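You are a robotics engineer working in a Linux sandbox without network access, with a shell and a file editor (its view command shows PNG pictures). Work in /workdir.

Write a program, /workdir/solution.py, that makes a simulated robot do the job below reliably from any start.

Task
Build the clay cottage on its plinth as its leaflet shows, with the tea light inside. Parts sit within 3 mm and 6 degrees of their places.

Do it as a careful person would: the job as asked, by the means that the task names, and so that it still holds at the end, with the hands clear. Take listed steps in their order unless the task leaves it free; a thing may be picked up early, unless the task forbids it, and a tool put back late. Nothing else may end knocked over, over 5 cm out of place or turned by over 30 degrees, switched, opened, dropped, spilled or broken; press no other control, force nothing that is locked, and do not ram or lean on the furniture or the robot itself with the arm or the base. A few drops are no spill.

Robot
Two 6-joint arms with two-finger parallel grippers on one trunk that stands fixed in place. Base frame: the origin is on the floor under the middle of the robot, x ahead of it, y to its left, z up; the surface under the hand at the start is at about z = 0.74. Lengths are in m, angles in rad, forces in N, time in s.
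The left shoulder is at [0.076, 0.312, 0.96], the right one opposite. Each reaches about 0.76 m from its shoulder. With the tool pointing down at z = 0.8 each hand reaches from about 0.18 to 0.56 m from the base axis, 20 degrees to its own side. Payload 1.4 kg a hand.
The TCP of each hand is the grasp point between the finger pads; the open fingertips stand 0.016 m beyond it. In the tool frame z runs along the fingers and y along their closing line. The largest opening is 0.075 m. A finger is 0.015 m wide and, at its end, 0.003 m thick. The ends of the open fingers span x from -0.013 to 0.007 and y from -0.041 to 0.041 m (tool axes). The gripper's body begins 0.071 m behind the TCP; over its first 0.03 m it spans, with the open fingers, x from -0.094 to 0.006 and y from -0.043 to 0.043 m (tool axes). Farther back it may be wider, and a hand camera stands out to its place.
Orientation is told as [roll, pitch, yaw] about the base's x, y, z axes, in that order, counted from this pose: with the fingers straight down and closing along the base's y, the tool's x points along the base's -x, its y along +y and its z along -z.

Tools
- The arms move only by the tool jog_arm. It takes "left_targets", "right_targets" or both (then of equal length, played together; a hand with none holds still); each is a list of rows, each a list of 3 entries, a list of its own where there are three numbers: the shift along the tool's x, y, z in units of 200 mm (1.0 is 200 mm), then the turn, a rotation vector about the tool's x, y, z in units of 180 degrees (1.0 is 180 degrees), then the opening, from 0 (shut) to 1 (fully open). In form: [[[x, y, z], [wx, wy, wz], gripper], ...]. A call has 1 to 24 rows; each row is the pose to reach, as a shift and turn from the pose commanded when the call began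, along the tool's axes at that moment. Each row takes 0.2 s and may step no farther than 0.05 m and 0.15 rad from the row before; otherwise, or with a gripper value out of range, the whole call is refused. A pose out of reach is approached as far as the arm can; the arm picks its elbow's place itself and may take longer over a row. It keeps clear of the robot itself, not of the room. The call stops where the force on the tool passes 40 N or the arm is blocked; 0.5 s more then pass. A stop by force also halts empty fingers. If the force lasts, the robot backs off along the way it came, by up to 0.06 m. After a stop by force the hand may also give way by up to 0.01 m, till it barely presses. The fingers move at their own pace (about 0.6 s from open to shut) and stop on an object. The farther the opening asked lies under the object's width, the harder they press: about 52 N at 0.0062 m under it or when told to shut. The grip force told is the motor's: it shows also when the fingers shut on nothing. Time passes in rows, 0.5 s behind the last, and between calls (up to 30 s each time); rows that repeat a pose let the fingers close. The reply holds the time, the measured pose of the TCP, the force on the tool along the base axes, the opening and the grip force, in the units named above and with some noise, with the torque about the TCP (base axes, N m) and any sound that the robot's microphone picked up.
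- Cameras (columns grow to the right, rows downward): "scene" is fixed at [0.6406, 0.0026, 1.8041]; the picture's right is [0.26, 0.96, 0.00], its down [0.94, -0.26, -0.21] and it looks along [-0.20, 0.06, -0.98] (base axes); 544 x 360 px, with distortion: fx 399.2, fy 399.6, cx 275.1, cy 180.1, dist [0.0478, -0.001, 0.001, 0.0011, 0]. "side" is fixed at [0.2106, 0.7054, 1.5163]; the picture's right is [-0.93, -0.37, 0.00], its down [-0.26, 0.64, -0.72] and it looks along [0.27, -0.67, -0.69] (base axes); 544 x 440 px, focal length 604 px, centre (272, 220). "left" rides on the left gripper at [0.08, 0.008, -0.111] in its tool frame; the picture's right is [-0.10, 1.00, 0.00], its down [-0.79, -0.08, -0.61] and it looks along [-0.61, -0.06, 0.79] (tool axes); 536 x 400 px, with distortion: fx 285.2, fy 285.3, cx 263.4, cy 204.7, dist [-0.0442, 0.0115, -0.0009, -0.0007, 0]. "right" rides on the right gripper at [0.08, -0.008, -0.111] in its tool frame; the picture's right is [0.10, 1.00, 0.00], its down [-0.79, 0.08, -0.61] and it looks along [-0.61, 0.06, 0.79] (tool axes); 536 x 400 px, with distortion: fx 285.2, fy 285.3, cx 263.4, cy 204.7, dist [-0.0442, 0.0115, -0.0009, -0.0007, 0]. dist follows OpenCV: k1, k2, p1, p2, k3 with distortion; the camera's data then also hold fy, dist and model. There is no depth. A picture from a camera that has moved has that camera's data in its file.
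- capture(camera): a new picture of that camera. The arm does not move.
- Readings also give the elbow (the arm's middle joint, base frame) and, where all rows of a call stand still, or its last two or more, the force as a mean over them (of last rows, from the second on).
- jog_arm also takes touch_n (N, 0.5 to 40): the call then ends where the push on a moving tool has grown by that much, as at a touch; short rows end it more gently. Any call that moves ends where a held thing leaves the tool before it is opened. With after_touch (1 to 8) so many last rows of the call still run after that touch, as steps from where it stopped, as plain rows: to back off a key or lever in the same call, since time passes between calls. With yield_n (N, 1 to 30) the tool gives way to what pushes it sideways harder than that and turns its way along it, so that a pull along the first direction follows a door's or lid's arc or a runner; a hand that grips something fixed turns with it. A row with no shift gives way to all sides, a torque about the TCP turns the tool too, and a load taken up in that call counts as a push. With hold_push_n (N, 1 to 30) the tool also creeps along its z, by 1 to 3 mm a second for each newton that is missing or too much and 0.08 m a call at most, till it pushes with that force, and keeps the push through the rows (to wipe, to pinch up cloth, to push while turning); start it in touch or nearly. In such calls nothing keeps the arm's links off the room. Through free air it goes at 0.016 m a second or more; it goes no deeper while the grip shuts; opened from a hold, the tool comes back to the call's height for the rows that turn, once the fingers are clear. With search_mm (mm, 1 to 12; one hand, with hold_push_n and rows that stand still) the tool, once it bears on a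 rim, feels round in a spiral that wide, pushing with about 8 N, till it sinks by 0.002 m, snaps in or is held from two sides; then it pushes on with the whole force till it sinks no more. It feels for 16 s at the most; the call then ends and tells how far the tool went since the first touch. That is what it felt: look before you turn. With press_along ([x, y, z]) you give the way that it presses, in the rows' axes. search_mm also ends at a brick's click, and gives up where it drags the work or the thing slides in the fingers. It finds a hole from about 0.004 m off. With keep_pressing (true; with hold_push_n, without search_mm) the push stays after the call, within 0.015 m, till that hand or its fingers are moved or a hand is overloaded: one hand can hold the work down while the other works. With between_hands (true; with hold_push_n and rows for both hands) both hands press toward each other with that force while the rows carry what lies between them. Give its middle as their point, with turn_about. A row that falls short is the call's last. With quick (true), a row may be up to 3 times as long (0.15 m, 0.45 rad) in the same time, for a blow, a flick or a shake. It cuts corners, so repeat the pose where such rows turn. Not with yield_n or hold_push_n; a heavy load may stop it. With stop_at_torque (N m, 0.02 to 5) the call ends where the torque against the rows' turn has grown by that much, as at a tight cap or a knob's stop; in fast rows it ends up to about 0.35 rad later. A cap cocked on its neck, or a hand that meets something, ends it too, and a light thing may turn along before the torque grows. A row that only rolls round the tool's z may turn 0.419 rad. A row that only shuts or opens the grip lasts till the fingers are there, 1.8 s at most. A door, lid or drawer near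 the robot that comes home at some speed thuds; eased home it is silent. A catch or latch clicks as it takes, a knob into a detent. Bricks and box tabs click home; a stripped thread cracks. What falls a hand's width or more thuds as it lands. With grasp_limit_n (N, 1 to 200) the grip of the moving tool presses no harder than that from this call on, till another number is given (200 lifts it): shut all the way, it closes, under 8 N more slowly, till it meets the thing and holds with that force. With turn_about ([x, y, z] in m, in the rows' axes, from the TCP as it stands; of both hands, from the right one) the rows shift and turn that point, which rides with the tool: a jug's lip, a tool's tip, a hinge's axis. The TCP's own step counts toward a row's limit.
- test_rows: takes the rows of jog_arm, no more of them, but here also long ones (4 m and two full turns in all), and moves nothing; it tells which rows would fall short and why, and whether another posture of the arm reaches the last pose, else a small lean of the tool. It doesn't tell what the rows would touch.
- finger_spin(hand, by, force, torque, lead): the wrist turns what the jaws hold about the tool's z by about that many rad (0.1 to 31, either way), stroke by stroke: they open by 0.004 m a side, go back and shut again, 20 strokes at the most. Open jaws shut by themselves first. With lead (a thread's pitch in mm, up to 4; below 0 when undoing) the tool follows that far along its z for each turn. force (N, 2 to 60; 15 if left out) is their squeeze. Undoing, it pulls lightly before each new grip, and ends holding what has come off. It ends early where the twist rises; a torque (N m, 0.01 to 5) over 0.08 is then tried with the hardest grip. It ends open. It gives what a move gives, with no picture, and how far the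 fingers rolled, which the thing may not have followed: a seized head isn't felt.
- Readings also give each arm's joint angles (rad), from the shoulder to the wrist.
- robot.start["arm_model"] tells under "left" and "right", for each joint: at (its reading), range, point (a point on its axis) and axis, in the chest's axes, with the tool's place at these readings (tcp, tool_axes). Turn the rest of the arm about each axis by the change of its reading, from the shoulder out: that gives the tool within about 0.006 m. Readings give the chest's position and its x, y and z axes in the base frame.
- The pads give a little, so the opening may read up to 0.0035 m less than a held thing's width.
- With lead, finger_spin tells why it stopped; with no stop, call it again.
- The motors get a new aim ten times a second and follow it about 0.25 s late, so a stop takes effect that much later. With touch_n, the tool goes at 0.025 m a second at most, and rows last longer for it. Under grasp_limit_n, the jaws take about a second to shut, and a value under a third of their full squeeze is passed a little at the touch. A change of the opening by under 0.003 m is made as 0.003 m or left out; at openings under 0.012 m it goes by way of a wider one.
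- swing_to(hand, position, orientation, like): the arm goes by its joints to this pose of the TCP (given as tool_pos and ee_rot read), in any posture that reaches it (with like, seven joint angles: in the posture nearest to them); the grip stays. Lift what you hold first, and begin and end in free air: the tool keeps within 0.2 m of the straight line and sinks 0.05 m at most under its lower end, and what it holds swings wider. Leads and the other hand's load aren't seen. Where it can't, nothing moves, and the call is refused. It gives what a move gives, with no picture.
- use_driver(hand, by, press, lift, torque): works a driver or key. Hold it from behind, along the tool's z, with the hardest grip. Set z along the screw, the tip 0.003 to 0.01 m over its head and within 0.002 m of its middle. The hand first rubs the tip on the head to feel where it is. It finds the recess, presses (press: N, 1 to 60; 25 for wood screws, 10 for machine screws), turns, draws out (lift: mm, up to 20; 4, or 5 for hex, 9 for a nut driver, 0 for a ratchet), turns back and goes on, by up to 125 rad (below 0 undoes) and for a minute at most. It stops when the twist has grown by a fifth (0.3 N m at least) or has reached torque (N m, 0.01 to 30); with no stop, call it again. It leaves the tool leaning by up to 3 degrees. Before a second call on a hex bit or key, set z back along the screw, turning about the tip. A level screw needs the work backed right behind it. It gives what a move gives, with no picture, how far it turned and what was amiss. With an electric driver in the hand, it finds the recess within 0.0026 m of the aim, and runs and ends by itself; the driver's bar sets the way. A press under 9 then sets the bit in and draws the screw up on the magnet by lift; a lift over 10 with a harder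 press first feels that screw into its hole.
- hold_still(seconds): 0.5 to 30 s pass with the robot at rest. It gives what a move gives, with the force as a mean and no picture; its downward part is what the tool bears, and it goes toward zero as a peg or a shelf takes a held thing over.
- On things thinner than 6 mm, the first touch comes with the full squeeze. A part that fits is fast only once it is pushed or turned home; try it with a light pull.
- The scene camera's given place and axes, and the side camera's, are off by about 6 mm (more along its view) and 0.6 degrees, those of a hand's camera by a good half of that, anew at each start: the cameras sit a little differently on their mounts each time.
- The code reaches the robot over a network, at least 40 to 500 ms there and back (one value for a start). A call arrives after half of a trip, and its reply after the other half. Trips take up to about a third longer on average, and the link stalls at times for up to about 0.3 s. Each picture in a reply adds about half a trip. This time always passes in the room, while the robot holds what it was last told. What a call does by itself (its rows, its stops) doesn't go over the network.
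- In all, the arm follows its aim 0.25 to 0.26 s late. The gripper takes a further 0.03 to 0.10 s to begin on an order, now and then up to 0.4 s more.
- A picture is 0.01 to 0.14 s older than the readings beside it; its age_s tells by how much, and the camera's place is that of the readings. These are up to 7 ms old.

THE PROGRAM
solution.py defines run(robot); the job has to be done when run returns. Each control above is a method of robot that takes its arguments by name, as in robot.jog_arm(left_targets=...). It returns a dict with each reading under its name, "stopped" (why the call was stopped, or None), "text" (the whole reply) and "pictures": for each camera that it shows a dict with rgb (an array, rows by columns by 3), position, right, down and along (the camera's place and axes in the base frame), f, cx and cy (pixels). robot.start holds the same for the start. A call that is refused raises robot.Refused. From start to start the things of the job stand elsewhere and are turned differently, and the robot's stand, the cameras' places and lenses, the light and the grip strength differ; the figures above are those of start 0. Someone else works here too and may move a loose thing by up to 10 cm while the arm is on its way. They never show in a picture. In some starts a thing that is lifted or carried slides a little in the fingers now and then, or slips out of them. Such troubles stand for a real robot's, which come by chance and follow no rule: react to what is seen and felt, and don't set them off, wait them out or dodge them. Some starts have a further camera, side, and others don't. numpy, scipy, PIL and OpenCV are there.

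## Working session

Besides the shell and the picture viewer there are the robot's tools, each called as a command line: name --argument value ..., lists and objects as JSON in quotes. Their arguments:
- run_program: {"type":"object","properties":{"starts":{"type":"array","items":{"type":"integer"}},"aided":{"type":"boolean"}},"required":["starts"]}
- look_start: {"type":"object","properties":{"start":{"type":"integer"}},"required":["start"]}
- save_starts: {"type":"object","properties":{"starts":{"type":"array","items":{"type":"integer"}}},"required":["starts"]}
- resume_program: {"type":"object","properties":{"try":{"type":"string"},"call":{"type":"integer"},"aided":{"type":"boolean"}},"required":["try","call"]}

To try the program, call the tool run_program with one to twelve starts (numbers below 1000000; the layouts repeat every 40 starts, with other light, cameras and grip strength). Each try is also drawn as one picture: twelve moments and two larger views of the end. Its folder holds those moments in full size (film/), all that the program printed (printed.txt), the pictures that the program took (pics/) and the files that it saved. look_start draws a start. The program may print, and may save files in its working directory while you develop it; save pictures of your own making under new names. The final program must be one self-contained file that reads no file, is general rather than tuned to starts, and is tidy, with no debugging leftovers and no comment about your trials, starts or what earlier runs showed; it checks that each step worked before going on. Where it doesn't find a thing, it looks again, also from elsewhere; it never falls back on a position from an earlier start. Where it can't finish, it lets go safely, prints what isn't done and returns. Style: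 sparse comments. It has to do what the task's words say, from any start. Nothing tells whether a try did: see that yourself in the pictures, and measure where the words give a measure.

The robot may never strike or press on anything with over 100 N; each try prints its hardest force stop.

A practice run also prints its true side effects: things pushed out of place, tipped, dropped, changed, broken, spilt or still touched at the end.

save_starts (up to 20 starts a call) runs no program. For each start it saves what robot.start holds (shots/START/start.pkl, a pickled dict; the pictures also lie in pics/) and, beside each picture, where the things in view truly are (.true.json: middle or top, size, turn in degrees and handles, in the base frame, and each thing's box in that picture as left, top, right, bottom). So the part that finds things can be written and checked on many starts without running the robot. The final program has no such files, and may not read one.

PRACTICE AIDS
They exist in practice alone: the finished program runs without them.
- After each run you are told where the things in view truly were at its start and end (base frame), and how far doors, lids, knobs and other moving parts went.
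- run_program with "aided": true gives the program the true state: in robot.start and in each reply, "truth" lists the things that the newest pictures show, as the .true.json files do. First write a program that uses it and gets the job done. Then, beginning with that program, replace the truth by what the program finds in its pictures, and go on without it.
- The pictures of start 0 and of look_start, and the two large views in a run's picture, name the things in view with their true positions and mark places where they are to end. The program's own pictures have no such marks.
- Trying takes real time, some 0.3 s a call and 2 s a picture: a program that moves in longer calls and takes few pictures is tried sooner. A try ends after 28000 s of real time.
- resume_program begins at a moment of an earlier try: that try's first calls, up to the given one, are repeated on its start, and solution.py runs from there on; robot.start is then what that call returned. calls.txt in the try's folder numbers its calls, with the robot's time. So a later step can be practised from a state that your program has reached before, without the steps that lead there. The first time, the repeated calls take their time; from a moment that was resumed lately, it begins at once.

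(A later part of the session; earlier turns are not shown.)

```bash
cd /workdir && cat src/f_scene.py src/d_world.py
```

```text
# ---------------------------------------------------------------- the table

STILL, NUDGED, SHOVED = spread(0.03, 0.03), spread(2, 2.5), spread(7, 9)
ON_BOARD, ON_PLINTH = spread((0.8, 0.5, 0.3), (1, 0.4, 0.7)), spread((0.35, 0.35, 0.2), (0.6, 0.3, 0.5))
IN_FINGERS = spread((0.12, 0.05, 0.12), (0.08, 0.15, 0.08))
PUSHED, SLIPPED = spread((2, 0.3, 2), (0.7, 3, 0.7)), spread((7, 0.5, 7), (1, 12, 1))


def camera_pose(picture):
    u, _, v = np.linalg.svd(np.c_[picture['right'], picture['down'], picture['along']])
    return pose(picture['position'], u @ v)


class World:
    """The things on the table, the hands and the cameras."""

    def __init__(self, robot):
        self.robot, self.filter = robot, Filter()
        self.rng = np.random.default_rng(0)
        self.things = {name: Frame(self.filter, name, MODELS[name.rstrip(' 12')]) for name in ['plinth', *STORE, *PARTS]}
        self.plinth = self.things['plinth']
        for board, slots in STORE.items():
            for name, local in slots.items():
                self[name].put(self[board], local, ON_BOARD)
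        self.hands = [Hand(self, side) for side in SIGN]
        self.overhead = Frame(self.filter, 'scene')
        self.overhead.put(None, camera_pose(robot.start['pictures']['scene']), spread((4, 4, 8), 0.45))
        self.top, self.leaflets, self.clutter = None, [], []

    def __getitem__(self, name):
        return self.things[name]

    def other(self, hand):
        return self.hands[hand is self.hands[0]]

    def bodies(self):
        return [body for body in (*self.things.values(), *self.leaflets, *self.clutter, Block(TRUNK, np.eye(4))) if body.known]

    def crowd(self, ignore=(), extra=()):
        return Crowd([body for body in (*self.bodies(), *extra) if body not in ignore])

    def view(self, hand=None):
        camera = hand.camera if hand else self.overhead
        picture = self.robot.capture(camera=camera.name)['pictures'][camera.name]
        screens = [Block(STAND, np.eye(4))]
        for h in self.hands:
            if h is hand:
                h.tool.read(solve_joints(h.s, camera_pose(picture) @ inv(camera_mount(h.s))))
            screens += [h.body] if h is hand else h.shape()
        return View(camera, picture, [*self.things.values(), *self.leaflets], screens)

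    def socket(self, part):
        """The pose that the nearest place on its board or on the plinth gives a part."""
        places = PLACES[part.kind] if part.parent is self.plinth else [STORE[part.parent.name][part.name]]
        gaps = [inv(part.local) @ place @ S for place in places for S in symmetry(part.kind)]
        gap = min(gaps, key=lambda gap: norm(log(gap) * (1, 1, 1, 0.03, 0.03, 0.03)))
        return part.local @ gap @ pose(R=rz(-heading(gap) * (part.kind in ROUND)))

    def strays(self, thing):
        """The ways in which a thing may have moved, from the likeliest on, each with the proof that it needs."""
        def loosen(sd):
            return functools.partial(thing.loosen, sd)

        def lean(angle):
            tilt = spot(0, 0, 4) @ pose(R=rx(angle * DEG)) @ spot(0, 0, -4)
            return functools.partial(thing.put, thing.parent, self.socket(thing) @ tilt, ON_PLINTH if thing.parent is self.plinth else ON_BOARD)

        if isinstance(thing.parent, Tool):
            return [(0.7, loosen(PUSHED)), (1.2, loosen(SLIPPED))]
        if thing.parent is None:
            upright = np.abs(thing.T[2, :3])
            return [(proof, loosen(sd * np.r_[1.1 - upright, 0.05 + upright / 2])) for proof, sd in [(0.5, NUDGED), (1, SHOVED)]]
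        most = 5.7 if thing.parent is self.plinth else 8.5
        leans = [(0.7, lean(angle)) for angle in (-most, most) if thing.kind in PLATES]
        free = [(1.2, loosen(NUDGED)), (2, loosen(SHOVED))] if thing.parent is self.plinth else []
        return [(0.2, lean(0)), *leans, *free]

    def look(self, hand=None, focus=()):
        """Takes a picture and fits all that should show in it. Only what is held or in focus may have moved."""
        view, things = self.view(hand), [thing for thing in self.things.values() if thing.known]
        held = [h.held for h in self.hands if h.held]
        for thing in things:
            thing.loosen(IN_FINGERS if thing in held else STILL)
        suspects = [([thing for thing in things if thing not in held], [(1, hand.tool.loosen)])] if hand else []
        for thing in filter({*focus, *held}.__contains__, things):
            suspects.append(([thing] + [part for part in things if part.parent is thing], self.strays(thing)))
        view.explain(things, suspects)
        return view

    def face(self, view, roof):
        """Tells a roof's eaves from its top by the dormer's blue window. Returns whether that showed."""
        window = np.array([(7.8 - 0.56 * z, y, 15.3 + z) for y in (-3, 0, 3) for z in (-1.5, 0, 1)]) * MM
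        for half_turns in 0, 1:
            T = roof.T @ spot(0, 0, 0, 180 * half_turns)
            if np.mean(view.likeness(view.lens.pick(view.flat, view.lens.pixel(app(inv(view.camera.T) @ T, window))), BLUE, 1.5) > 0.4) > 0.5:
                if half_turns:
                    roof.put(None, T, NUDGED * (1, 1, 0.2, 0.1, 0.1, 1))
                    view.match([roof])
                return True
        return False

    def floor(self, point):
        """The height of whatever a loose part would lie on there."""
        for thing in self.things.values():
            if thing.known and thing.name not in PARTS and np.all(np.abs(app(inv(thing.T), point)[:2]) < thing.model.verts.max(0)[:2]):
                return thing.T[2, 3]
        return TABLE

    def unseen(self, view, see_through=()):
        """The pixels that lie off the table, or are taken by what is known."""
        view.refresh()
        taken = np.isin(view.item, [k for k, body in enumerate(view.shown) if body not in see_through])
        return (cv2.dilate(np.uint8(taken), np.ones((5, 5))) > 0) | (cv2.dilate(np.uint8(view.over(self.top)), np.ones((7, 7))) == 0)

    def survey(self):
        """Learns from above where the table ends and what stands on it, the large things first."""
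        self.leaflets = []
        view = self.view()
        self.top = view.table_top()
        for name in 'plinth', *STORE:
            self.spot(view, self[name])
        self.leaflets = list(view.leaflets(self.unseen(view)))
        view.bodies += self.leaflets
        self.clutter = view.clutter(self.unseen(view), 0.075)
        view.bodies += self.clutter
        for name in 'tea light', 'roof 1', 'roof 2':
            self.spot(view, self[name])
        self.clutter += view.clutter(self.unseen(view), 0.03)
        return view

    def spot(self, view, thing):
        """Searches a picture for a thing that is missing and stands upright on the table."""
        if thing.known:
            return True
        stored = {self[name]: local for name, local in STORE.get(thing.name, {}).items() if self[name].parent is thing}
        group = [(thing.model, np.eye(4))] + [(part.model, local) for part, local in stored.items()]
        attitudes = [rz(angle * DEG) for angle in np.arange(0, 360, 360 if thing.kind in ROUND else 7.5)]
        score, T = view.search(group, attitudes, self.unseen(view), lambda point: TABLE)
        if score < 0.42:
            return False
        thing.put(None, T, spread((60, 60, 0.7), (0.15, 0.15, 20)))
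        thing.seen_at(T, view.camera, spread((4, 4, 30), (10, 10, 4)))
        view.match([thing, *stored])
        return True


# ---------------------------------------------------------------- what is known, and how well

def spread(shift, angle):
    """Six standard deviations from millimetres and degrees, each one number or three."""
    return np.r_[np.ones(3) * shift * MM, np.ones(3) * angle * DEG]


class Filter:
    """The joint covariance of all errors. Each owner folds corrections into its own values."""

    def __init__(self):
        self.P = np.zeros((0, 0))
        self.owners = []

    def allot(self, owner, sd):
        first = len(self.P)
        self.P = np.pad(self.P, (0, len(sd)))
        self.P[first:, first:] = np.diag(np.square(sd))
        self.owners.append(owner)
        return slice(first, len(self.P))

    def fade(self, at, keep, sd):
        self.P[at] *= np.reshape(keep, (-1, 1))
        self.P[:, at] *= keep
        self.P[at, at] += np.diag(np.square(sd))

    def update(self, D, information, pull):
        PD = self.P @ D.T
        gain = PD @ np.linalg.inv(np.eye(len(D)) + information @ D @ PD)
        self.P -= gain @ information @ PD.T
        self.P = (self.P + self.P.T) / 2
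        step = gain @ pull
        for owner in self.owners:
            owner.correct(step[owner.at])

    def state(self):
        return self.P.copy(), [dict(vars(owner)) for owner in self.owners]

    def restore(self, state):
        self.P = state[0].copy()
        for owner, values in zip(self.owners, state[1]):
            vars(owner).update(values)


class Frame:
    """A camera or a body, placed relative to what carries it."""

    def __init__(self, filter, name, model=None):
        self.filter, self.name, self.model = filter, name, model
        self.kind = name.rstrip(' 12')
        self.parent = self.local = self.last_seen = None
        self.at = filter.allot(self, np.zeros(6))

    @property
    def known(self):
        return self.local is not None and (self.parent is None or self.parent.known)

    @property
    def T(self):
        return self.local if self.parent is None else self.parent.T @ self.local

    @property
    def root(self):
        return self.parent.root if isinstance(self.parent, Frame) else self

    def jacobian(self):
        J = np.zeros((6, len(self.filter.P))) if self.parent is None else self.parent.jacobian()
        J[:, self.at] += adjoint(self.T)
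        return J

    def correct(self, step):
        if self.local is not None:
            self.local = self.local @ exp(step)

    def put(self, parent, local, sd):
        self.parent, self.local = parent, local
        self.filter.fade(self.at, 0, np.zeros(6))
        self.loosen(sd)

    def lose(self):
        self.last_seen = self.T[:3, 3] if self.known else self.last_seen
        self.parent = self.local = None

    def hand_to(self, parent, sd):
        self.put(parent, self.T if parent is None else inv(parent.T) @ self.T, sd)

    def loosen(self, sd):
        """Adds doubt along the frame's own axes, or along those of the tool that holds it."""
        A = (adjoint(inv(self.local)) if self.model and isinstance(self.parent, Tool) else np.eye(6)) * sd
        if self.kind in ROUND:
            A[5] = 0
        self.filter.P[self.at, self.at] += A @ A.T

    def seen_at(self, T, camera, sd):
        D = adjoint(inv(self.T)) @ (self.jacobian() - camera.jacobian())
        self.filter.update(D, np.diag(sd ** -2), log(inv(self.T) @ T) / sd ** 2)


class Tool:
    """Where a hand truly is: each joint's reading plus a learnt error and a wandering slack."""

    # Per joint: offset, two terms of the angle, sag under load, play under load, play by direction, slack.
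    PRIOR = np.array([[30] * 6, [20, 25, 20, 20, 15, 10], [15, 15, 15, 10, 10, 5], [0, 2, 3, 10, 10, 5],
                      [0, 0, 0, 5, 4, 5], [3, 1, 1, 2, 2, 2], [2, 2, 2.5, 3, 3, 3]]) * 1e-3
    USUAL = np.array([0.2, 0.6, 1.4, 1.1, 1.57, 0])
    USUAL_LOAD = np.array([0, 9.0, 6.0, 0, 0, 0])
    known = True

    def __init__(self, filter, s, reading):
        self.filter, self.s = filter, s
        self.errors = np.zeros_like(self.PRIOR)
        self.at = filter.allot(self, self.PRIOR.ravel())
        self.reading, self.direction = reading, np.zeros(6)
        self.read(reading)

    def terms(self, q, direction):
        load = gravity_torques(self.s, links(self.s, q))
        return np.array([np.ones(6), np.sin(q - self.USUAL), 1 - np.cos(q - self.USUAL), load - self.USUAL_LOAD,
                         np.tanh(load / 0.05), direction, np.ones(6)])

    def read(self, reading):
        travel = reading - self.reading
        keep = np.exp(-np.abs(travel) / 0.15 - norm(travel) / 0.6 - 0.02)
        self.errors = np.r_[self.errors[:-1], self.errors[-1:] * keep]
        self.filter.fade(slice(self.at.stop - 6, self.at.stop), keep, self.PRIOR[-1] * np.sqrt(1 - keep ** 2))
        self.direction = np.clip(self.direction + travel / 0.005, -1, 1)
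        self.reading, self.basis = reading, self.terms(reading, self.direction)
        self.correct(0 * self.PRIOR.ravel())

    def correct(self, step):
        self.errors = self.errors + step.reshape(-1, 6)
        self.q = self.reading + (self.errors * self.basis).sum(0)
        *self.joints, self.T = links(self.s, self.q)

    def jacobian(self):
        axes = np.array([F[:3, :3] @ axis for F, axis in zip(self.joints, joint_axes(self.s))])
        screws = np.c_[np.cross([F[:3, 3] for F in self.joints], axes), axes].T
        J = np.zeros((6, len(self.filter.P)))
        J[:, self.at] = (screws[:, None] * self.basis).reshape(6, -1)
        return J

    def loosen(self, times=3):
        self.filter.fade(slice(self.at.stop - 6, self.at.stop), 1, times * self.PRIOR[-1])

    def solve(self, T):
        """True joint angles for poses, and how far their readings would stay from any limit."""
        q = solve_joints(self.s, T)
        read = q - self.errors[0] - self.errors[1] * np.sin(q - self.USUAL) - self.errors[2] * (1 - np.cos(q - self.USUAL))
        bend = np.minimum(q, read)[..., 2] - CRANK
        return q, np.minimum(np.minimum(read - LOWER, UPPER - read).min(-1), np.minimum(bend - 0.24, np.sin(read[..., 4]) - 0.3))

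    def readings_for(self, postures):
        """What the joints will read as they truly pass through these postures."""
        errors, last, direction, readings = self.errors.copy(), self.q, self.direction, []
        for q in postures:
            errors[-1] *= np.exp(-np.abs(q - last) / 0.15 - norm(q - last) / 0.6)
            direction, last = np.clip(direction + (q - last) / 0.005, -1, 1), q
            readings.append(q - (errors * self.terms(q - self.q + self.reading, direction)).sum(0))
        return np.array(readings)
```

```bash
cd /workdir && cat src/e_view.py
```

```text
# ---------------------------------------------------------------- seeing

# Per material: log(red / green) and log(blue / green) against white, and log brightness against the table top.
PALETTE = np.array([(-0.03, 0.04, -2.5, -0.5), (-0.09, -0.22, -0.3, 0.9), (0, 0, -0.1, 1.2), (0.11, -0.2, -0.2, 1.0),
                    (0.55, -0.22, -0.6, 0.9), (-0.5, 0.4, -1.2, 0.6), (0.3, -0.26, -1.2, 0.3), (-0.36, -0.29, -1.4, 0.2),
                    (-0.2, -0.6, -0.7, 0.8), (0.03, -0.04, -0.7, 0.6), (0.22, -0.55, -0.3, 1.0), (-0.01, -0.06, -0.4, 1.2), (-0.17, -0.04, -0.7, 0.4)])


class Match:
    """How well a body's model agrees with a picture."""

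    def __init__(self, edges=0, worth=0.0, fit=0.0, pixels=0, fill=0.0):
        self.edges, self.worth, self.fit, self.pixels, self.fill = edges, worth, fit, pixels, fill

    @property
    def good(self):
        return self.edges >= 12 and self.fit > 0.55 and (self.fill > 0.4 or self.pixels < 30)

    @property
    def absent(self):
        return self.edges >= 40 and self.pixels > 150 and self.fit + self.fill / 2 < 0.85 and not self.good


def support(found):
    """The length of edges that agree, beyond what chance would give."""
    return sum(match.worth * (match.fit - 0.35) for match in found.values() if match.good)


class Trace:
    """A body's edge samples in a picture. Twists are motions of the body along the camera's axes."""

    def __init__(self, view, body):
        self.view, self.body, self.twist, self.fit = view, body, np.zeros(6), 0.0
        i, self.normal, *self.sides, self.worth = view.outline(body)
        to_camera = inv(view.camera.T)
        self.X = app(to_camera @ body.T, body.model.points[i])
        self.uv = view.lens.pixel(self.X)
        self.D = adjoint(to_camera) @ (body.jacobian() - view.camera.jacobian())
        self.prior = self.D @ body.filter.P @ self.D.T
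        J = self.motion(self.X)
        self.doubt = np.percentile(np.sqrt(((J @ self.prior) * J).sum(1).clip(0)), 90) if len(i) else 0
        self.reach = np.ceil(np.clip(3 * self.doubt + 1.5, 3, 45))

    def edges(self):
        offset, weight = self.view.crossings(self.uv, self.normal, self.reach, *self.sides)
        if self.body not in self.view.screens:
            weight = weight * ~self.view.lens.pick(self.view.hidden, self.uv[:, None] + offset[..., None] * self.normal[:, None])
        return offset, weight

    def motion(self, X):
        """How far, in pixels, a twist moves the samples along their normals."""
        along = self.normal * self.view.lens.f
        g = np.c_[along / X[:, 2:], -(along * X[:, :2]).sum(1) / X[:, 2] ** 2]
        return np.c_[g, np.cross(X, g)]

    def expected(self):
        return ((self.view.lens.pixel(app(exp(self.twist), self.X)) - self.uv) * self.normal).sum(1)

    def votes(self, shifts, width):
        step = 1 + len(self.uv) // 200
        offset, weight, normal, worth = (values[::step] for values in (*self.edges, self.normal, self.worth))
        return (weight * np.exp(-0.5 * ((offset - (shifts @ normal.T)[..., None]) / width) ** 2)).max(2) @ worth * step

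    def equations(self, width, expected=None):
        """The information and the pull of the edges that lie about where they are expected."""
        (offset, weight), now = self.edges, self.expected()
        odds = weight * np.exp(-0.5 * ((offset - (now if expected is None else expected)[:, None]) / width) ** 2)
        odds /= odds.sum(1, keepdims=True) + 0.08
        trust, J = odds.sum(1), self.motion(app(exp(self.twist), self.X))
        weighted = J.T * (trust * self.worth / (0.8 * width) ** 2)
        return weighted @ J, weighted @ ((odds * offset).sum(1) / trust.clip(1e-9) - now + J @ self.twist)

    def softened(self, width, expected=None, coarse=False):
        """The same, allowing for the model's own errors."""
        information, pull = self.equations(width, expected)
        about = adjoint(pose(self.X.mean(0)))
        floor = about @ np.diag(np.square(spread(0.08, 0.08) * (1 + 3 * self.X[:, 2].mean()) * (4 if coarse else 1))) @ about.T
        soften = np.linalg.inv(np.eye(6) + information @ floor) / (6 if coarse else 1)
        return soften @ information, soften @ pull

    def judge(self, tolerance):
        offset, weight = self.edges
        self.fit = ((weight > 0.15) & (np.abs(offset - self.expected()[:, None]) < tolerance)).any(1) @ self.worth / self.worth.sum()
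        if self.twist @ np.linalg.solve(self.prior + 1e-12 * np.eye(6), self.twist) > 45:
            self.fit = min(self.fit, 0.3)


class View:
    """One picture, and the bodies that are expected in it."""

    def __init__(self, camera, picture, bodies, screens):
        self.camera, self.bodies, self.screens = camera, bodies, screens
        self.lens = Lens(picture)
        self.image = picture['rgb'].astype(np.float32)
        self.grid = np.stack(np.meshgrid(np.arange(self.lens.w), np.arange(self.lens.h)), -1).astype(np.float32)
        self.flat = cv2.GaussianBlur(self.lens.sample(self.image, self.grid), (0, 0), 0.7)
        self.found, self.shown, self.drawn = collections.defaultdict(Match), [], []
        self.refresh()
        self.balance()

    def refresh(self):
        """Draws the bodies anew if any of them has moved."""
        shown, to_camera = [b for b in self.bodies + self.screens if b.known], inv(self.camera.T)
        drawn = [to_camera @ b.T for b in shown]
        if shown == self.shown and np.allclose(drawn, self.drawn, atol=1e-6):
            return
        self.shown, self.drawn = shown, drawn
        self.near, self.item, self.face = draw(self.lens, [(b.model, T) for b, T in zip(self.shown, self.drawn)])
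        self.farthest = cv2.erode(self.near, np.ones((3, 3)))
        self.mat = np.full(self.item.shape, -1, np.int8)
        self.shade = np.ones(self.item.shape, np.float32)
        self.areas = np.bincount(self.item.ravel() + 1, minlength=len(shown) + 1)[1:]
        for k in np.flatnonzero(self.areas):
            body, here = shown[k], self.item == k
            self.mat[here] = body.model.mats[self.face[here]]
            self.shade[here] = self.shading(body)[self.face[here]]
        self.hidden = cv2.dilate(np.uint8(self.mat == DARK), np.ones((7, 7))) > 0

    @staticmethod
    def shading(body):
        return (0.7 + 0.3 * body.model.normals @ body.T[2, :3]) * np.where(body.model.sunk, 0.6, 1)

    def ground(self, uv, height):
        rays = self.lens.ray(uv) @ self.camera.T[:3, :3].T
        eye = self.camera.T[:3, 3]
        return eye + rays * ((height - eye[2]) / np.minimum(rays[..., 2:], -1e-6))

    @staticmethod
    def tones(rgb):
        level = np.log(rgb.clip(0) + 8)
        return np.stack([level[..., 0] - level[..., 1], level[..., 2] - level[..., 1], level.max(-1)], -1)

    def balance(self):
        """Takes the camera's colour cast and exposure from the bare table top."""
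        x, y, _ = np.moveaxis(self.ground(self.grid[::4, ::4], TABLE), -1, 0)
        bare = (self.item[::4, ::4] < 0) & (x > 0.2) & (x < 0.8) & (np.abs(y) < 0.42)
        tones = self.tones(self.flat[::4, ::4][bare])
        cloth = getattr(self.camera, 'cloth', np.array([-0.14, -0.11, 5.0]))
        for width in 0.08, 0.06, 0.04, 0.04:
            weight = np.exp(-0.5 * (norm(tones[:, :2] - cloth[:2]) / width) ** 2) * (tones[:, 2] > 4.4) * (tones[:, 2] < 5.4)
            cloth = (weight @ tones + 50 * cloth) / (weight.sum() + 50)
        self.camera.cloth = cloth
        self.neutral = np.float32(cloth - (*PALETTE[CLOTH, :2], 0))

    def balanced(self, rgb):
        """Tones without the cast, which itself fades in the highlights."""
        return self.tones(rgb) - self.neutral * (1 - ((rgb[..., 1:2] - 200) / 55).clip(0, 1) * np.float32((0.8, 0.8, 0)))

    def likeness(self, rgb, mat, lenient=1.0):
        """From 0 to 1, how much colours look like a material, be it pale with light or deep in shade."""
        tone, proto = self.balanced(rgb), np.float32(PALETTE[mat])
        hue, size = proto[..., :2], norm(proto[..., :2])
        depth = ((tone[..., :2] * hue).sum(-1) / (size ** 2 + 1e-6)).clip(0.65, 1.6)
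        miss = norm(tone[..., :2] - depth[..., None] * hue) / (0.04 + 0.13 * size)
        stray = (tone[..., 2] - tone[..., 2].clip(proto[..., 2], proto[..., 3])) / 0.2
        glare = ((rgb.min(-1) - 225) / 20).clip(0, 1) * (size < 0.1) * (proto[..., 3] > 1)
        return np.maximum(np.exp(-0.5 * (miss ** 2 + (stray / lenient ** 2) ** 2) / lenient ** 2), glare)

    def outline(self, body):
        """The body's edge samples that should show, with the side on which its face lies and what lies beyond."""
        k = self.shown.index(body)
        model, T, lens = body.model, self.drawn[k], self.lens
        X = app(T, model.points)
        front = ((model.normals @ T[:3, :3].T)[model.sides] * X[:, None]).sum(2) < 0
        uv = lens.pixel(X)
        along = lens.pixel(X + model.spacing * model.tangents @ T[:3, :3].T) - uv
        length = norm(along).clip(1e-9)
        normal = np.c_[along[:, 1], -along[:, 0]] / length[:, None] * np.where(front[:, :1], 1, -1)
        face = np.where(front[:, 0], model.sides[:, 0], model.sides[:, 1])
        ok = (front[:, 0] != front[:, 1]) | (front.all(1) & model.sharp)
        ok &= lens.inside(uv, 5) & (X[:, 2] > 0.02) & (length > 0.25 * model.spacing * lens.f[0] / X[:, 2].clip(0.02))
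        ok &= lens.pick(self.farthest, uv) < 1 / (X[:, 2] * 0.985).clip(0.01)
        ok &= lens.pick(self.mat, uv + 1.6 * normal) == model.mats[face]
        beyond = lens.pick(self.mat, uv - 1.6 * normal)
        if body in self.screens:
            ok &= (beyond != DARK) & (model.points[:, 2] > -0.05) & (uv[:, 1] < 0.71 * lens.h)
        else:
            ok &= ~lens.pick(self.hidden, uv)
        contrast = np.log(self.shading(body)[face] / lens.pick(self.shade, uv - 1.6 * normal))
        crease = beyond == model.mats[face]
        ok &= ~crease | (np.abs(contrast) > 0.2)
        i = np.flatnonzero(ok)
        return i, normal[i], model.mats[face[i]], beyond[i], contrast[i], np.minimum(length[i] / 6, 1) * np.where(crease[i], 0.6, 1)

    def crossings(self, uv, normal, reach, mat, beyond, contrast):
        """Along each normal: the offsets of the likeliest edges in the picture, and their weights."""
        steps = np.arange(-reach - 2.5, reach + 2.6, 0.5)
        lines = uv[:, None] + steps[:, None] * normal[:, None]
        profile = np.mean([self.lens.sample(self.image, lines + w * normal[:, None, ::-1] * (1, -1)) for w in (-1.2, 0, 1.2)], 0)
        slope = gaussian_filter1d(profile, 1.3, axis=1, order=1) * 2
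        strength = norm(slope)
        peak = np.zeros_like(strength)
        peak[:, 4:-4] = strength[:, 4:-4] * (strength[:, 4:-4] > strength[:, 3:-5]) * (strength[:, 4:-4] >= strength[:, 5:-3])
        j = np.argsort(-peak, 1)[:, :3 + int(reach) // 5].clip(4, len(steps) - 5)
        row = np.arange(len(uv))[:, None]
        a, b, c = strength[row, j - 1], strength[row, j], strength[row, j + 1]
        offset = steps[j] + 0.25 * ((a - c) / np.minimum(a - 2 * b + c, -1e-6)).clip(-2, 2)
        inner, outer = (self.likeness(profile[row, j + o], mat[:, None], 1.7) for o in (4, -4))
        polarity = slope[row, j].sum(2) * np.sign(contrast)[:, None] > 0
        darker = profile[row, j + np.where(contrast > 0, -4, 4)[:, None]].max(2) < 0.6 * profile[row, j + np.where(contrast > 0, 4, -4)[:, None]].max(2)
        crease = polarity * np.maximum(inner, outer) * np.maximum(np.minimum(inner, outer), 0.7 * darker)
        border = inner * (1.05 - outer / (outer + inner + 1e-3) * 1.6).clip(0.1, 1)
        weight = np.where((mat == beyond)[:, None], crease, border) * ((peak[row, j] - 3) / 8).clip(0, 1)
        return offset, weight

    def align(self, traces, coarse=False):
        """Draws the models onto the picture's edges together. The filter is told of those that agree, which are returned."""
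        filter, starts, widths = self.camera.filter, [None] * len(traces), [max(trace.doubt, 0.8) for trace in traces]
        if coarse:
            reach = max(trace.reach for trace in traces)
            shifts, width = np.array(list(itertools.product(np.linspace(-reach, reach, 21), repeat=2))), max(reach / 8, 1.5)
            shift = shifts[np.argmax(sum(trace.votes(shifts, width) for trace in traces) * np.exp(-0.1 * (norm(shifts) / reach) ** 2))]
            starts, widths = [trace.normal @ shift for trace in traces], [1.5 * width] * len(traces)
        D = np.concatenate([trace.D for trace in traces])
        prior, finest = D @ filter.P @ D.T, 1.0 if coarse else 0.7
        for widths in np.geomspace(widths, finest, 9):
            informations, pulls = zip(*map(Trace.softened, traces, widths, starts))
            twists = prior @ np.linalg.solve(np.eye(len(D)) + block_diag(*informations) @ prior, np.concatenate(pulls))
            for trace, twist in zip(traces, twists.reshape(-1, 6)):
                trace.twist = twist
            starts = [None] * len(traces)
        for trace in traces:
            trace.judge(1.6 if coarse else 1.1)
        agreeing = [trace for trace in traces if trace.fit > (0.4 if coarse else 0.55)]
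        if agreeing:
            informations, pulls = zip(*[trace.softened(finest, None, coarse) for trace in agreeing])
            filter.update(np.concatenate([trace.D for trace in agreeing]), block_diag(*informations), np.concatenate(pulls))
        return agreeing

    def fill(self, body):
        """How many pixels the body should cover, and the share of them that have its colours."""
        here = cv2.erode(np.uint8(self.item == self.shown.index(body)), np.ones((3, 3))) > 0
        rows, columns = np.nonzero(here & (~self.hidden | (body in self.screens)) & (self.shade > 0.5))
        if not len(rows):
            return 0, 0.0
        few = np.s_[rows[::1 + len(rows) // 800], columns[::1 + len(rows) // 800]]
        return len(rows), np.mean(self.likeness(self.flat[few], self.mat[few], 1.5) > 0.25)

    def match(self, bodies):
        """Fits bodies to the picture: coarsely, one group after another, while their places are in doubt, then all at once."""
        before, rounds, drawn, lost = self.camera.filter.state(), collections.Counter(), set(), []
        while True:
            self.refresh()
            traces = [Trace(self, body) for body in bodies if body not in [trace.body for trace in lost] and self.pixels(body)]
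            traces = [trace for trace in traces if len(trace.uv) >= 12]
            groups = collections.defaultdict(list)
            for trace in traces:
                if trace.reach > 7 and rounds[trace.body] < 2:
                    groups[trace.body.root].append(trace)
            if not groups:
                break
            group = max(groups.values(), key=lambda group: sum(trace.worth.sum() for trace in group))
            rounds.update(trace.body for trace in group)
            agreeing = self.align(group, coarse=True)
            drawn.update(trace.body for trace in agreeing)
            lost += [] if agreeing else group
        if traces:
            self.align(traces)
        found = {trace.body: Match(len(trace.uv), trace.worth.sum(), trace.fit, *self.fill(trace.body)) for trace in traces + lost}
        misled = [body for body in drawn if body in found and not found[body].good]
        if misled:
            self.camera.filter.restore(before)
            found.update(self.match([body for body in bodies if body not in misled]))
        return found

    def explain(self, bodies, suspects, enough=0.8):
        """Fits bodies, and tries for each suspect that fits poorly the changes that are given for it, each with the proof that it needs."""
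        filter = self.camera.filter
        before = filter.state()
        best, after = self.match(bodies), filter.state()
        for group, changes in suspects:
            kept, bar = before, 0
            for proof, change in changes:
                matches = [best[body] for body in group if body in best]
                worth = sum(match.worth for match in matches)
                if sum(match.edges for match in matches) < 20 or sum(match.worth * match.fit for match in matches) > enough * worth:
                    break
                filter.restore(before)
                change()
                changed, found = filter.state(), self.match(bodies)
                needed = proof * max(0.12 * worth, 6)
                if support(found) - needed > support(best) - bar:
                    best, after, kept, bar = found, filter.state(), changed, needed
            before = kept
        filter.restore(after)
        self.found.update(best)

    def pixels(self, body):
        return self.areas[self.shown.index(body)] if body in self.shown else 0

    def cloth(self):
        red, blue, _ = np.moveaxis(self.balanced(self.flat), -1, 0)
        return (self.likeness(self.flat, CLOTH, 1.3) > 0.3) & (red < -0.11) & (red < blue - 0.06)

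    def table_top(self):
        """The outline of the table, as far as the picture shows it."""
        _, labels, stats, _ = cv2.connectedComponentsWithStats(cv2.morphologyEx(np.uint8(self.cloth()), cv2.MORPH_OPEN, np.ones((3, 3))))
        areas = stats[1:, cv2.CC_STAT_AREA]
        rows, columns = np.nonzero(np.isin(labels, 1 + np.flatnonzero(areas > 0.08 * areas.max())))
        points = self.ground(np.c_[columns, rows], TABLE)[:, :2]
        points = points[norm(points) < 1.3]
        return points[ConvexHull(points).vertices]

    def over(self, outline):
        """The pixels in which the inside of an outline on the table would show."""
        equations = ConvexHull(outline).equations
        coarse = (self.ground(self.grid[::2, ::2], TABLE)[..., :2] @ equations[:, :2].T + equations[:, 2]).max(-1) < 0
        return cv2.resize(np.uint8(coarse), None, fx=2, fy=2, interpolation=cv2.INTER_NEAREST)[:self.lens.h, :self.lens.w] > 0

    def search(self, group, attitudes, unseen, floor):
        """Tries a group of models in each attitude on each patch of its main colour. Returns the best score and pose."""
        model = group[0][0]
        main, pad = model.mats[0], 300
        mats = {mat for member, _ in group for mat in member.mats}
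        like = {mat: self.likeness(self.flat, mat, 1.15 if mat == main else 1.6) for mat in mats}
        patches = cv2.morphologyEx(np.uint8((like[main] > 0.4) & ~unseen), cv2.MORPH_CLOSE, np.ones((3, 3)))
        level = np.log(self.flat.max(-1) + 8)
        like['sunk'] = ((cv2.dilate(level, np.ones((7, 7))) - level) / 0.5).clip(0, 1)
        like['around'] = 0.4 * like[main] + 0.5 * (1 - self.likeness(self.flat, CLOTH, 2)) * (self.item < 0)
        like = {key: np.pad(np.float32(np.where(unseen, 0.3, image)), pad, constant_values=0.3) for key, image in like.items()}
        _, _, stats, centres = cv2.connectedComponentsWithStats(patches)
        to_camera, best = inv(self.camera.T), (0.0, None)
        for (_, _, width, height, area), centre in zip(stats[1:], centres[1:]):
            ground = floor(self.ground(centre, TABLE + 0.015))
            size = model.radius * self.lens.f[0] / app(to_camera, self.ground(centre, ground))[2]
            if not max(0.2 * size ** 2, 12) < area < 12 * size ** 2:
                continue
            reach = int(min(0.5 * size + 0.5 * max(max(width, height) - 2 * size, 0) + 3, 90))
            for R in attitudes:
                verts = model.verts @ R.T
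                lift = ground - verts[:, 2].min()
                middle = pose(R=R) @ pose(model.middle * (1, 1, 0))
                middle[2, 3] = verts[:, 2].mean()
                T = pose(self.ground(centre, lift + middle[2, 3]) - middle[:3, 3], R)
                score, shift = self.correlate([(m, to_camera @ T @ local) for m, local in group], like, pad, reach)
                if score > best[0]:
                    uv = self.lens.pixel(app(to_camera, T[:3, 3]))
                    best = score, pose(self.ground(uv + shift, T[2, 3]), R)
        return best

    def correlate(self, items, like, pad, reach):
        """The best shift of a drawing on the maps of likeness, and its score."""
        _, item, face = draw(self.lens, items)
        x, y, w, h = cv2.boundingRect(np.uint8(item >= 0))
        if np.sum(item >= 0) < 40:
            return 0.0, None
        rim = int(np.clip(0.06 * max(w, h), 4, 12))
        item, face = (np.pad(image[y:y + h, x:x + w], rim, constant_values=-1) for image in (item, face))
        mat, sunk = np.full(item.shape, -1), np.zeros(item.shape, bool)
        for k, (model, _) in enumerate(items):
            mat[item == k], sunk[item == k] = model.mats[face[item == k]], model.sunk[face[item == k]]
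        masks = {'sunk': sunk, **{key: (mat == key) & ~sunk for key in np.unique(mat[mat >= 0])}}
        window = np.s_[y + pad - rim - reach:y + pad + h + rim + reach, x + pad - rim - reach:x + pad + w + rim + reach]

        def mean(key, mask):
            return cv2.matchTemplate(like[key][window], np.float32(mask), cv2.TM_CCORR) / max(mask.sum(), 1)

        weights = {key: np.sqrt(mask.sum()) * (0.4 if key == 'sunk' else 1) for key, mask in masks.items() if mask.sum() > 16}
        score = sum(weight * mean(key, masks[key]) for key, weight in weights.items()) / max(sum(weights.values()), 1)
        inner, outer = (cv2.dilate(np.uint8(item >= 0), np.ones((2 * r + 1,) * 2)) for r in (1, rim))
        _, top, _, at = cv2.minMaxLoc(np.float32(score - mean('around', outer - inner)))
        return top, np.array(at) - reach

    def blobs(self, unseen, width):
        """Patches on the table of at least that width: their outlines, and the shares of white and of dark in them."""
        size = 2 * int(width / 2 * self.lens.f[0] / (self.camera.T[2, 3] - TABLE)) + 1
        other = np.uint8(~self.cloth() & ~unseen)
        other = cv2.morphologyEx(other, cv2.MORPH_CLOSE, np.ones((3, 3)))
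        count, labels = cv2.connectedComponents(cv2.morphologyEx(other, cv2.MORPH_OPEN, cv2.getStructuringElement(cv2.MORPH_ELLIPSE, (size, size))))
        for k in range(1, count):
            rows, columns = np.nonzero(labels == k)
            points = np.float32(self.ground(np.c_[columns, rows], TABLE)[:, :2] / MM)
            outline = cv2.approxPolyDP(cv2.convexHull(points), 3, True)[:, 0]
            if len(outline) > 2:
                yield outline, *(np.mean(self.likeness(self.flat[rows, columns], mat, 1.5) > 0.4) for mat in (WHITE, DARK))

    def leaflets(self, unseen):
        """Wedges for the leaflets, which lean back from a foot that faces the robot."""
        cloth = self.cloth()
        for outline, white, _ in self.blobs(unseen, 0.07):
            if white < 0.45 or cv2.contourArea(outline) < 6000:
                continue
            sides = np.roll(outline, -1, 0) - outline
            k = np.argmax(-sides[:, 1] * (sides[:, 1] / norm(sides)) ** 4)
            T = spot(*outline[k], TABLE / MM, np.arctan2(sides[k, 0], -sides[k, 1]) / DEG)
            x, y, _ = app(inv(T), np.c_[outline * MM, np.full(len(outline), TABLE)]).T / MM
            ends = np.array([y[x < 60].min(), y[x < 60].max()])
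            beyond = self.lens.pixel(app(inv(self.camera.T) @ T, np.array([(10, ends[0] - 25, 0), (10, ends[1] + 25, 0)]) * MM))
            hidden = ~(self.lens.inside(beyond, 0) & self.lens.pick(cloth, beyond))
            ends += np.array([-1, 1]) * (10 + hidden * max(420 - np.ptp(ends), 0))
            yield Block(Model().plate([(0, 0), (200, 0), (146, 265), (140, 265)], np.ptp(ends), WHITE).done(100, 25), T @ spot(0, ends.mean(), 0))

    def clutter(self, unseen, width):
        """Blocks for whatever else stands on the table; dark and white things are taken for tall ones."""
        return [Block(Model().prism(outline, 0, 75 if max(white, dark) > 0.4 else 35, CLOTH).done(100, 20), pose((0, 0, TABLE)))
                for outline, white, dark in self.blobs(unseen, width)]
```

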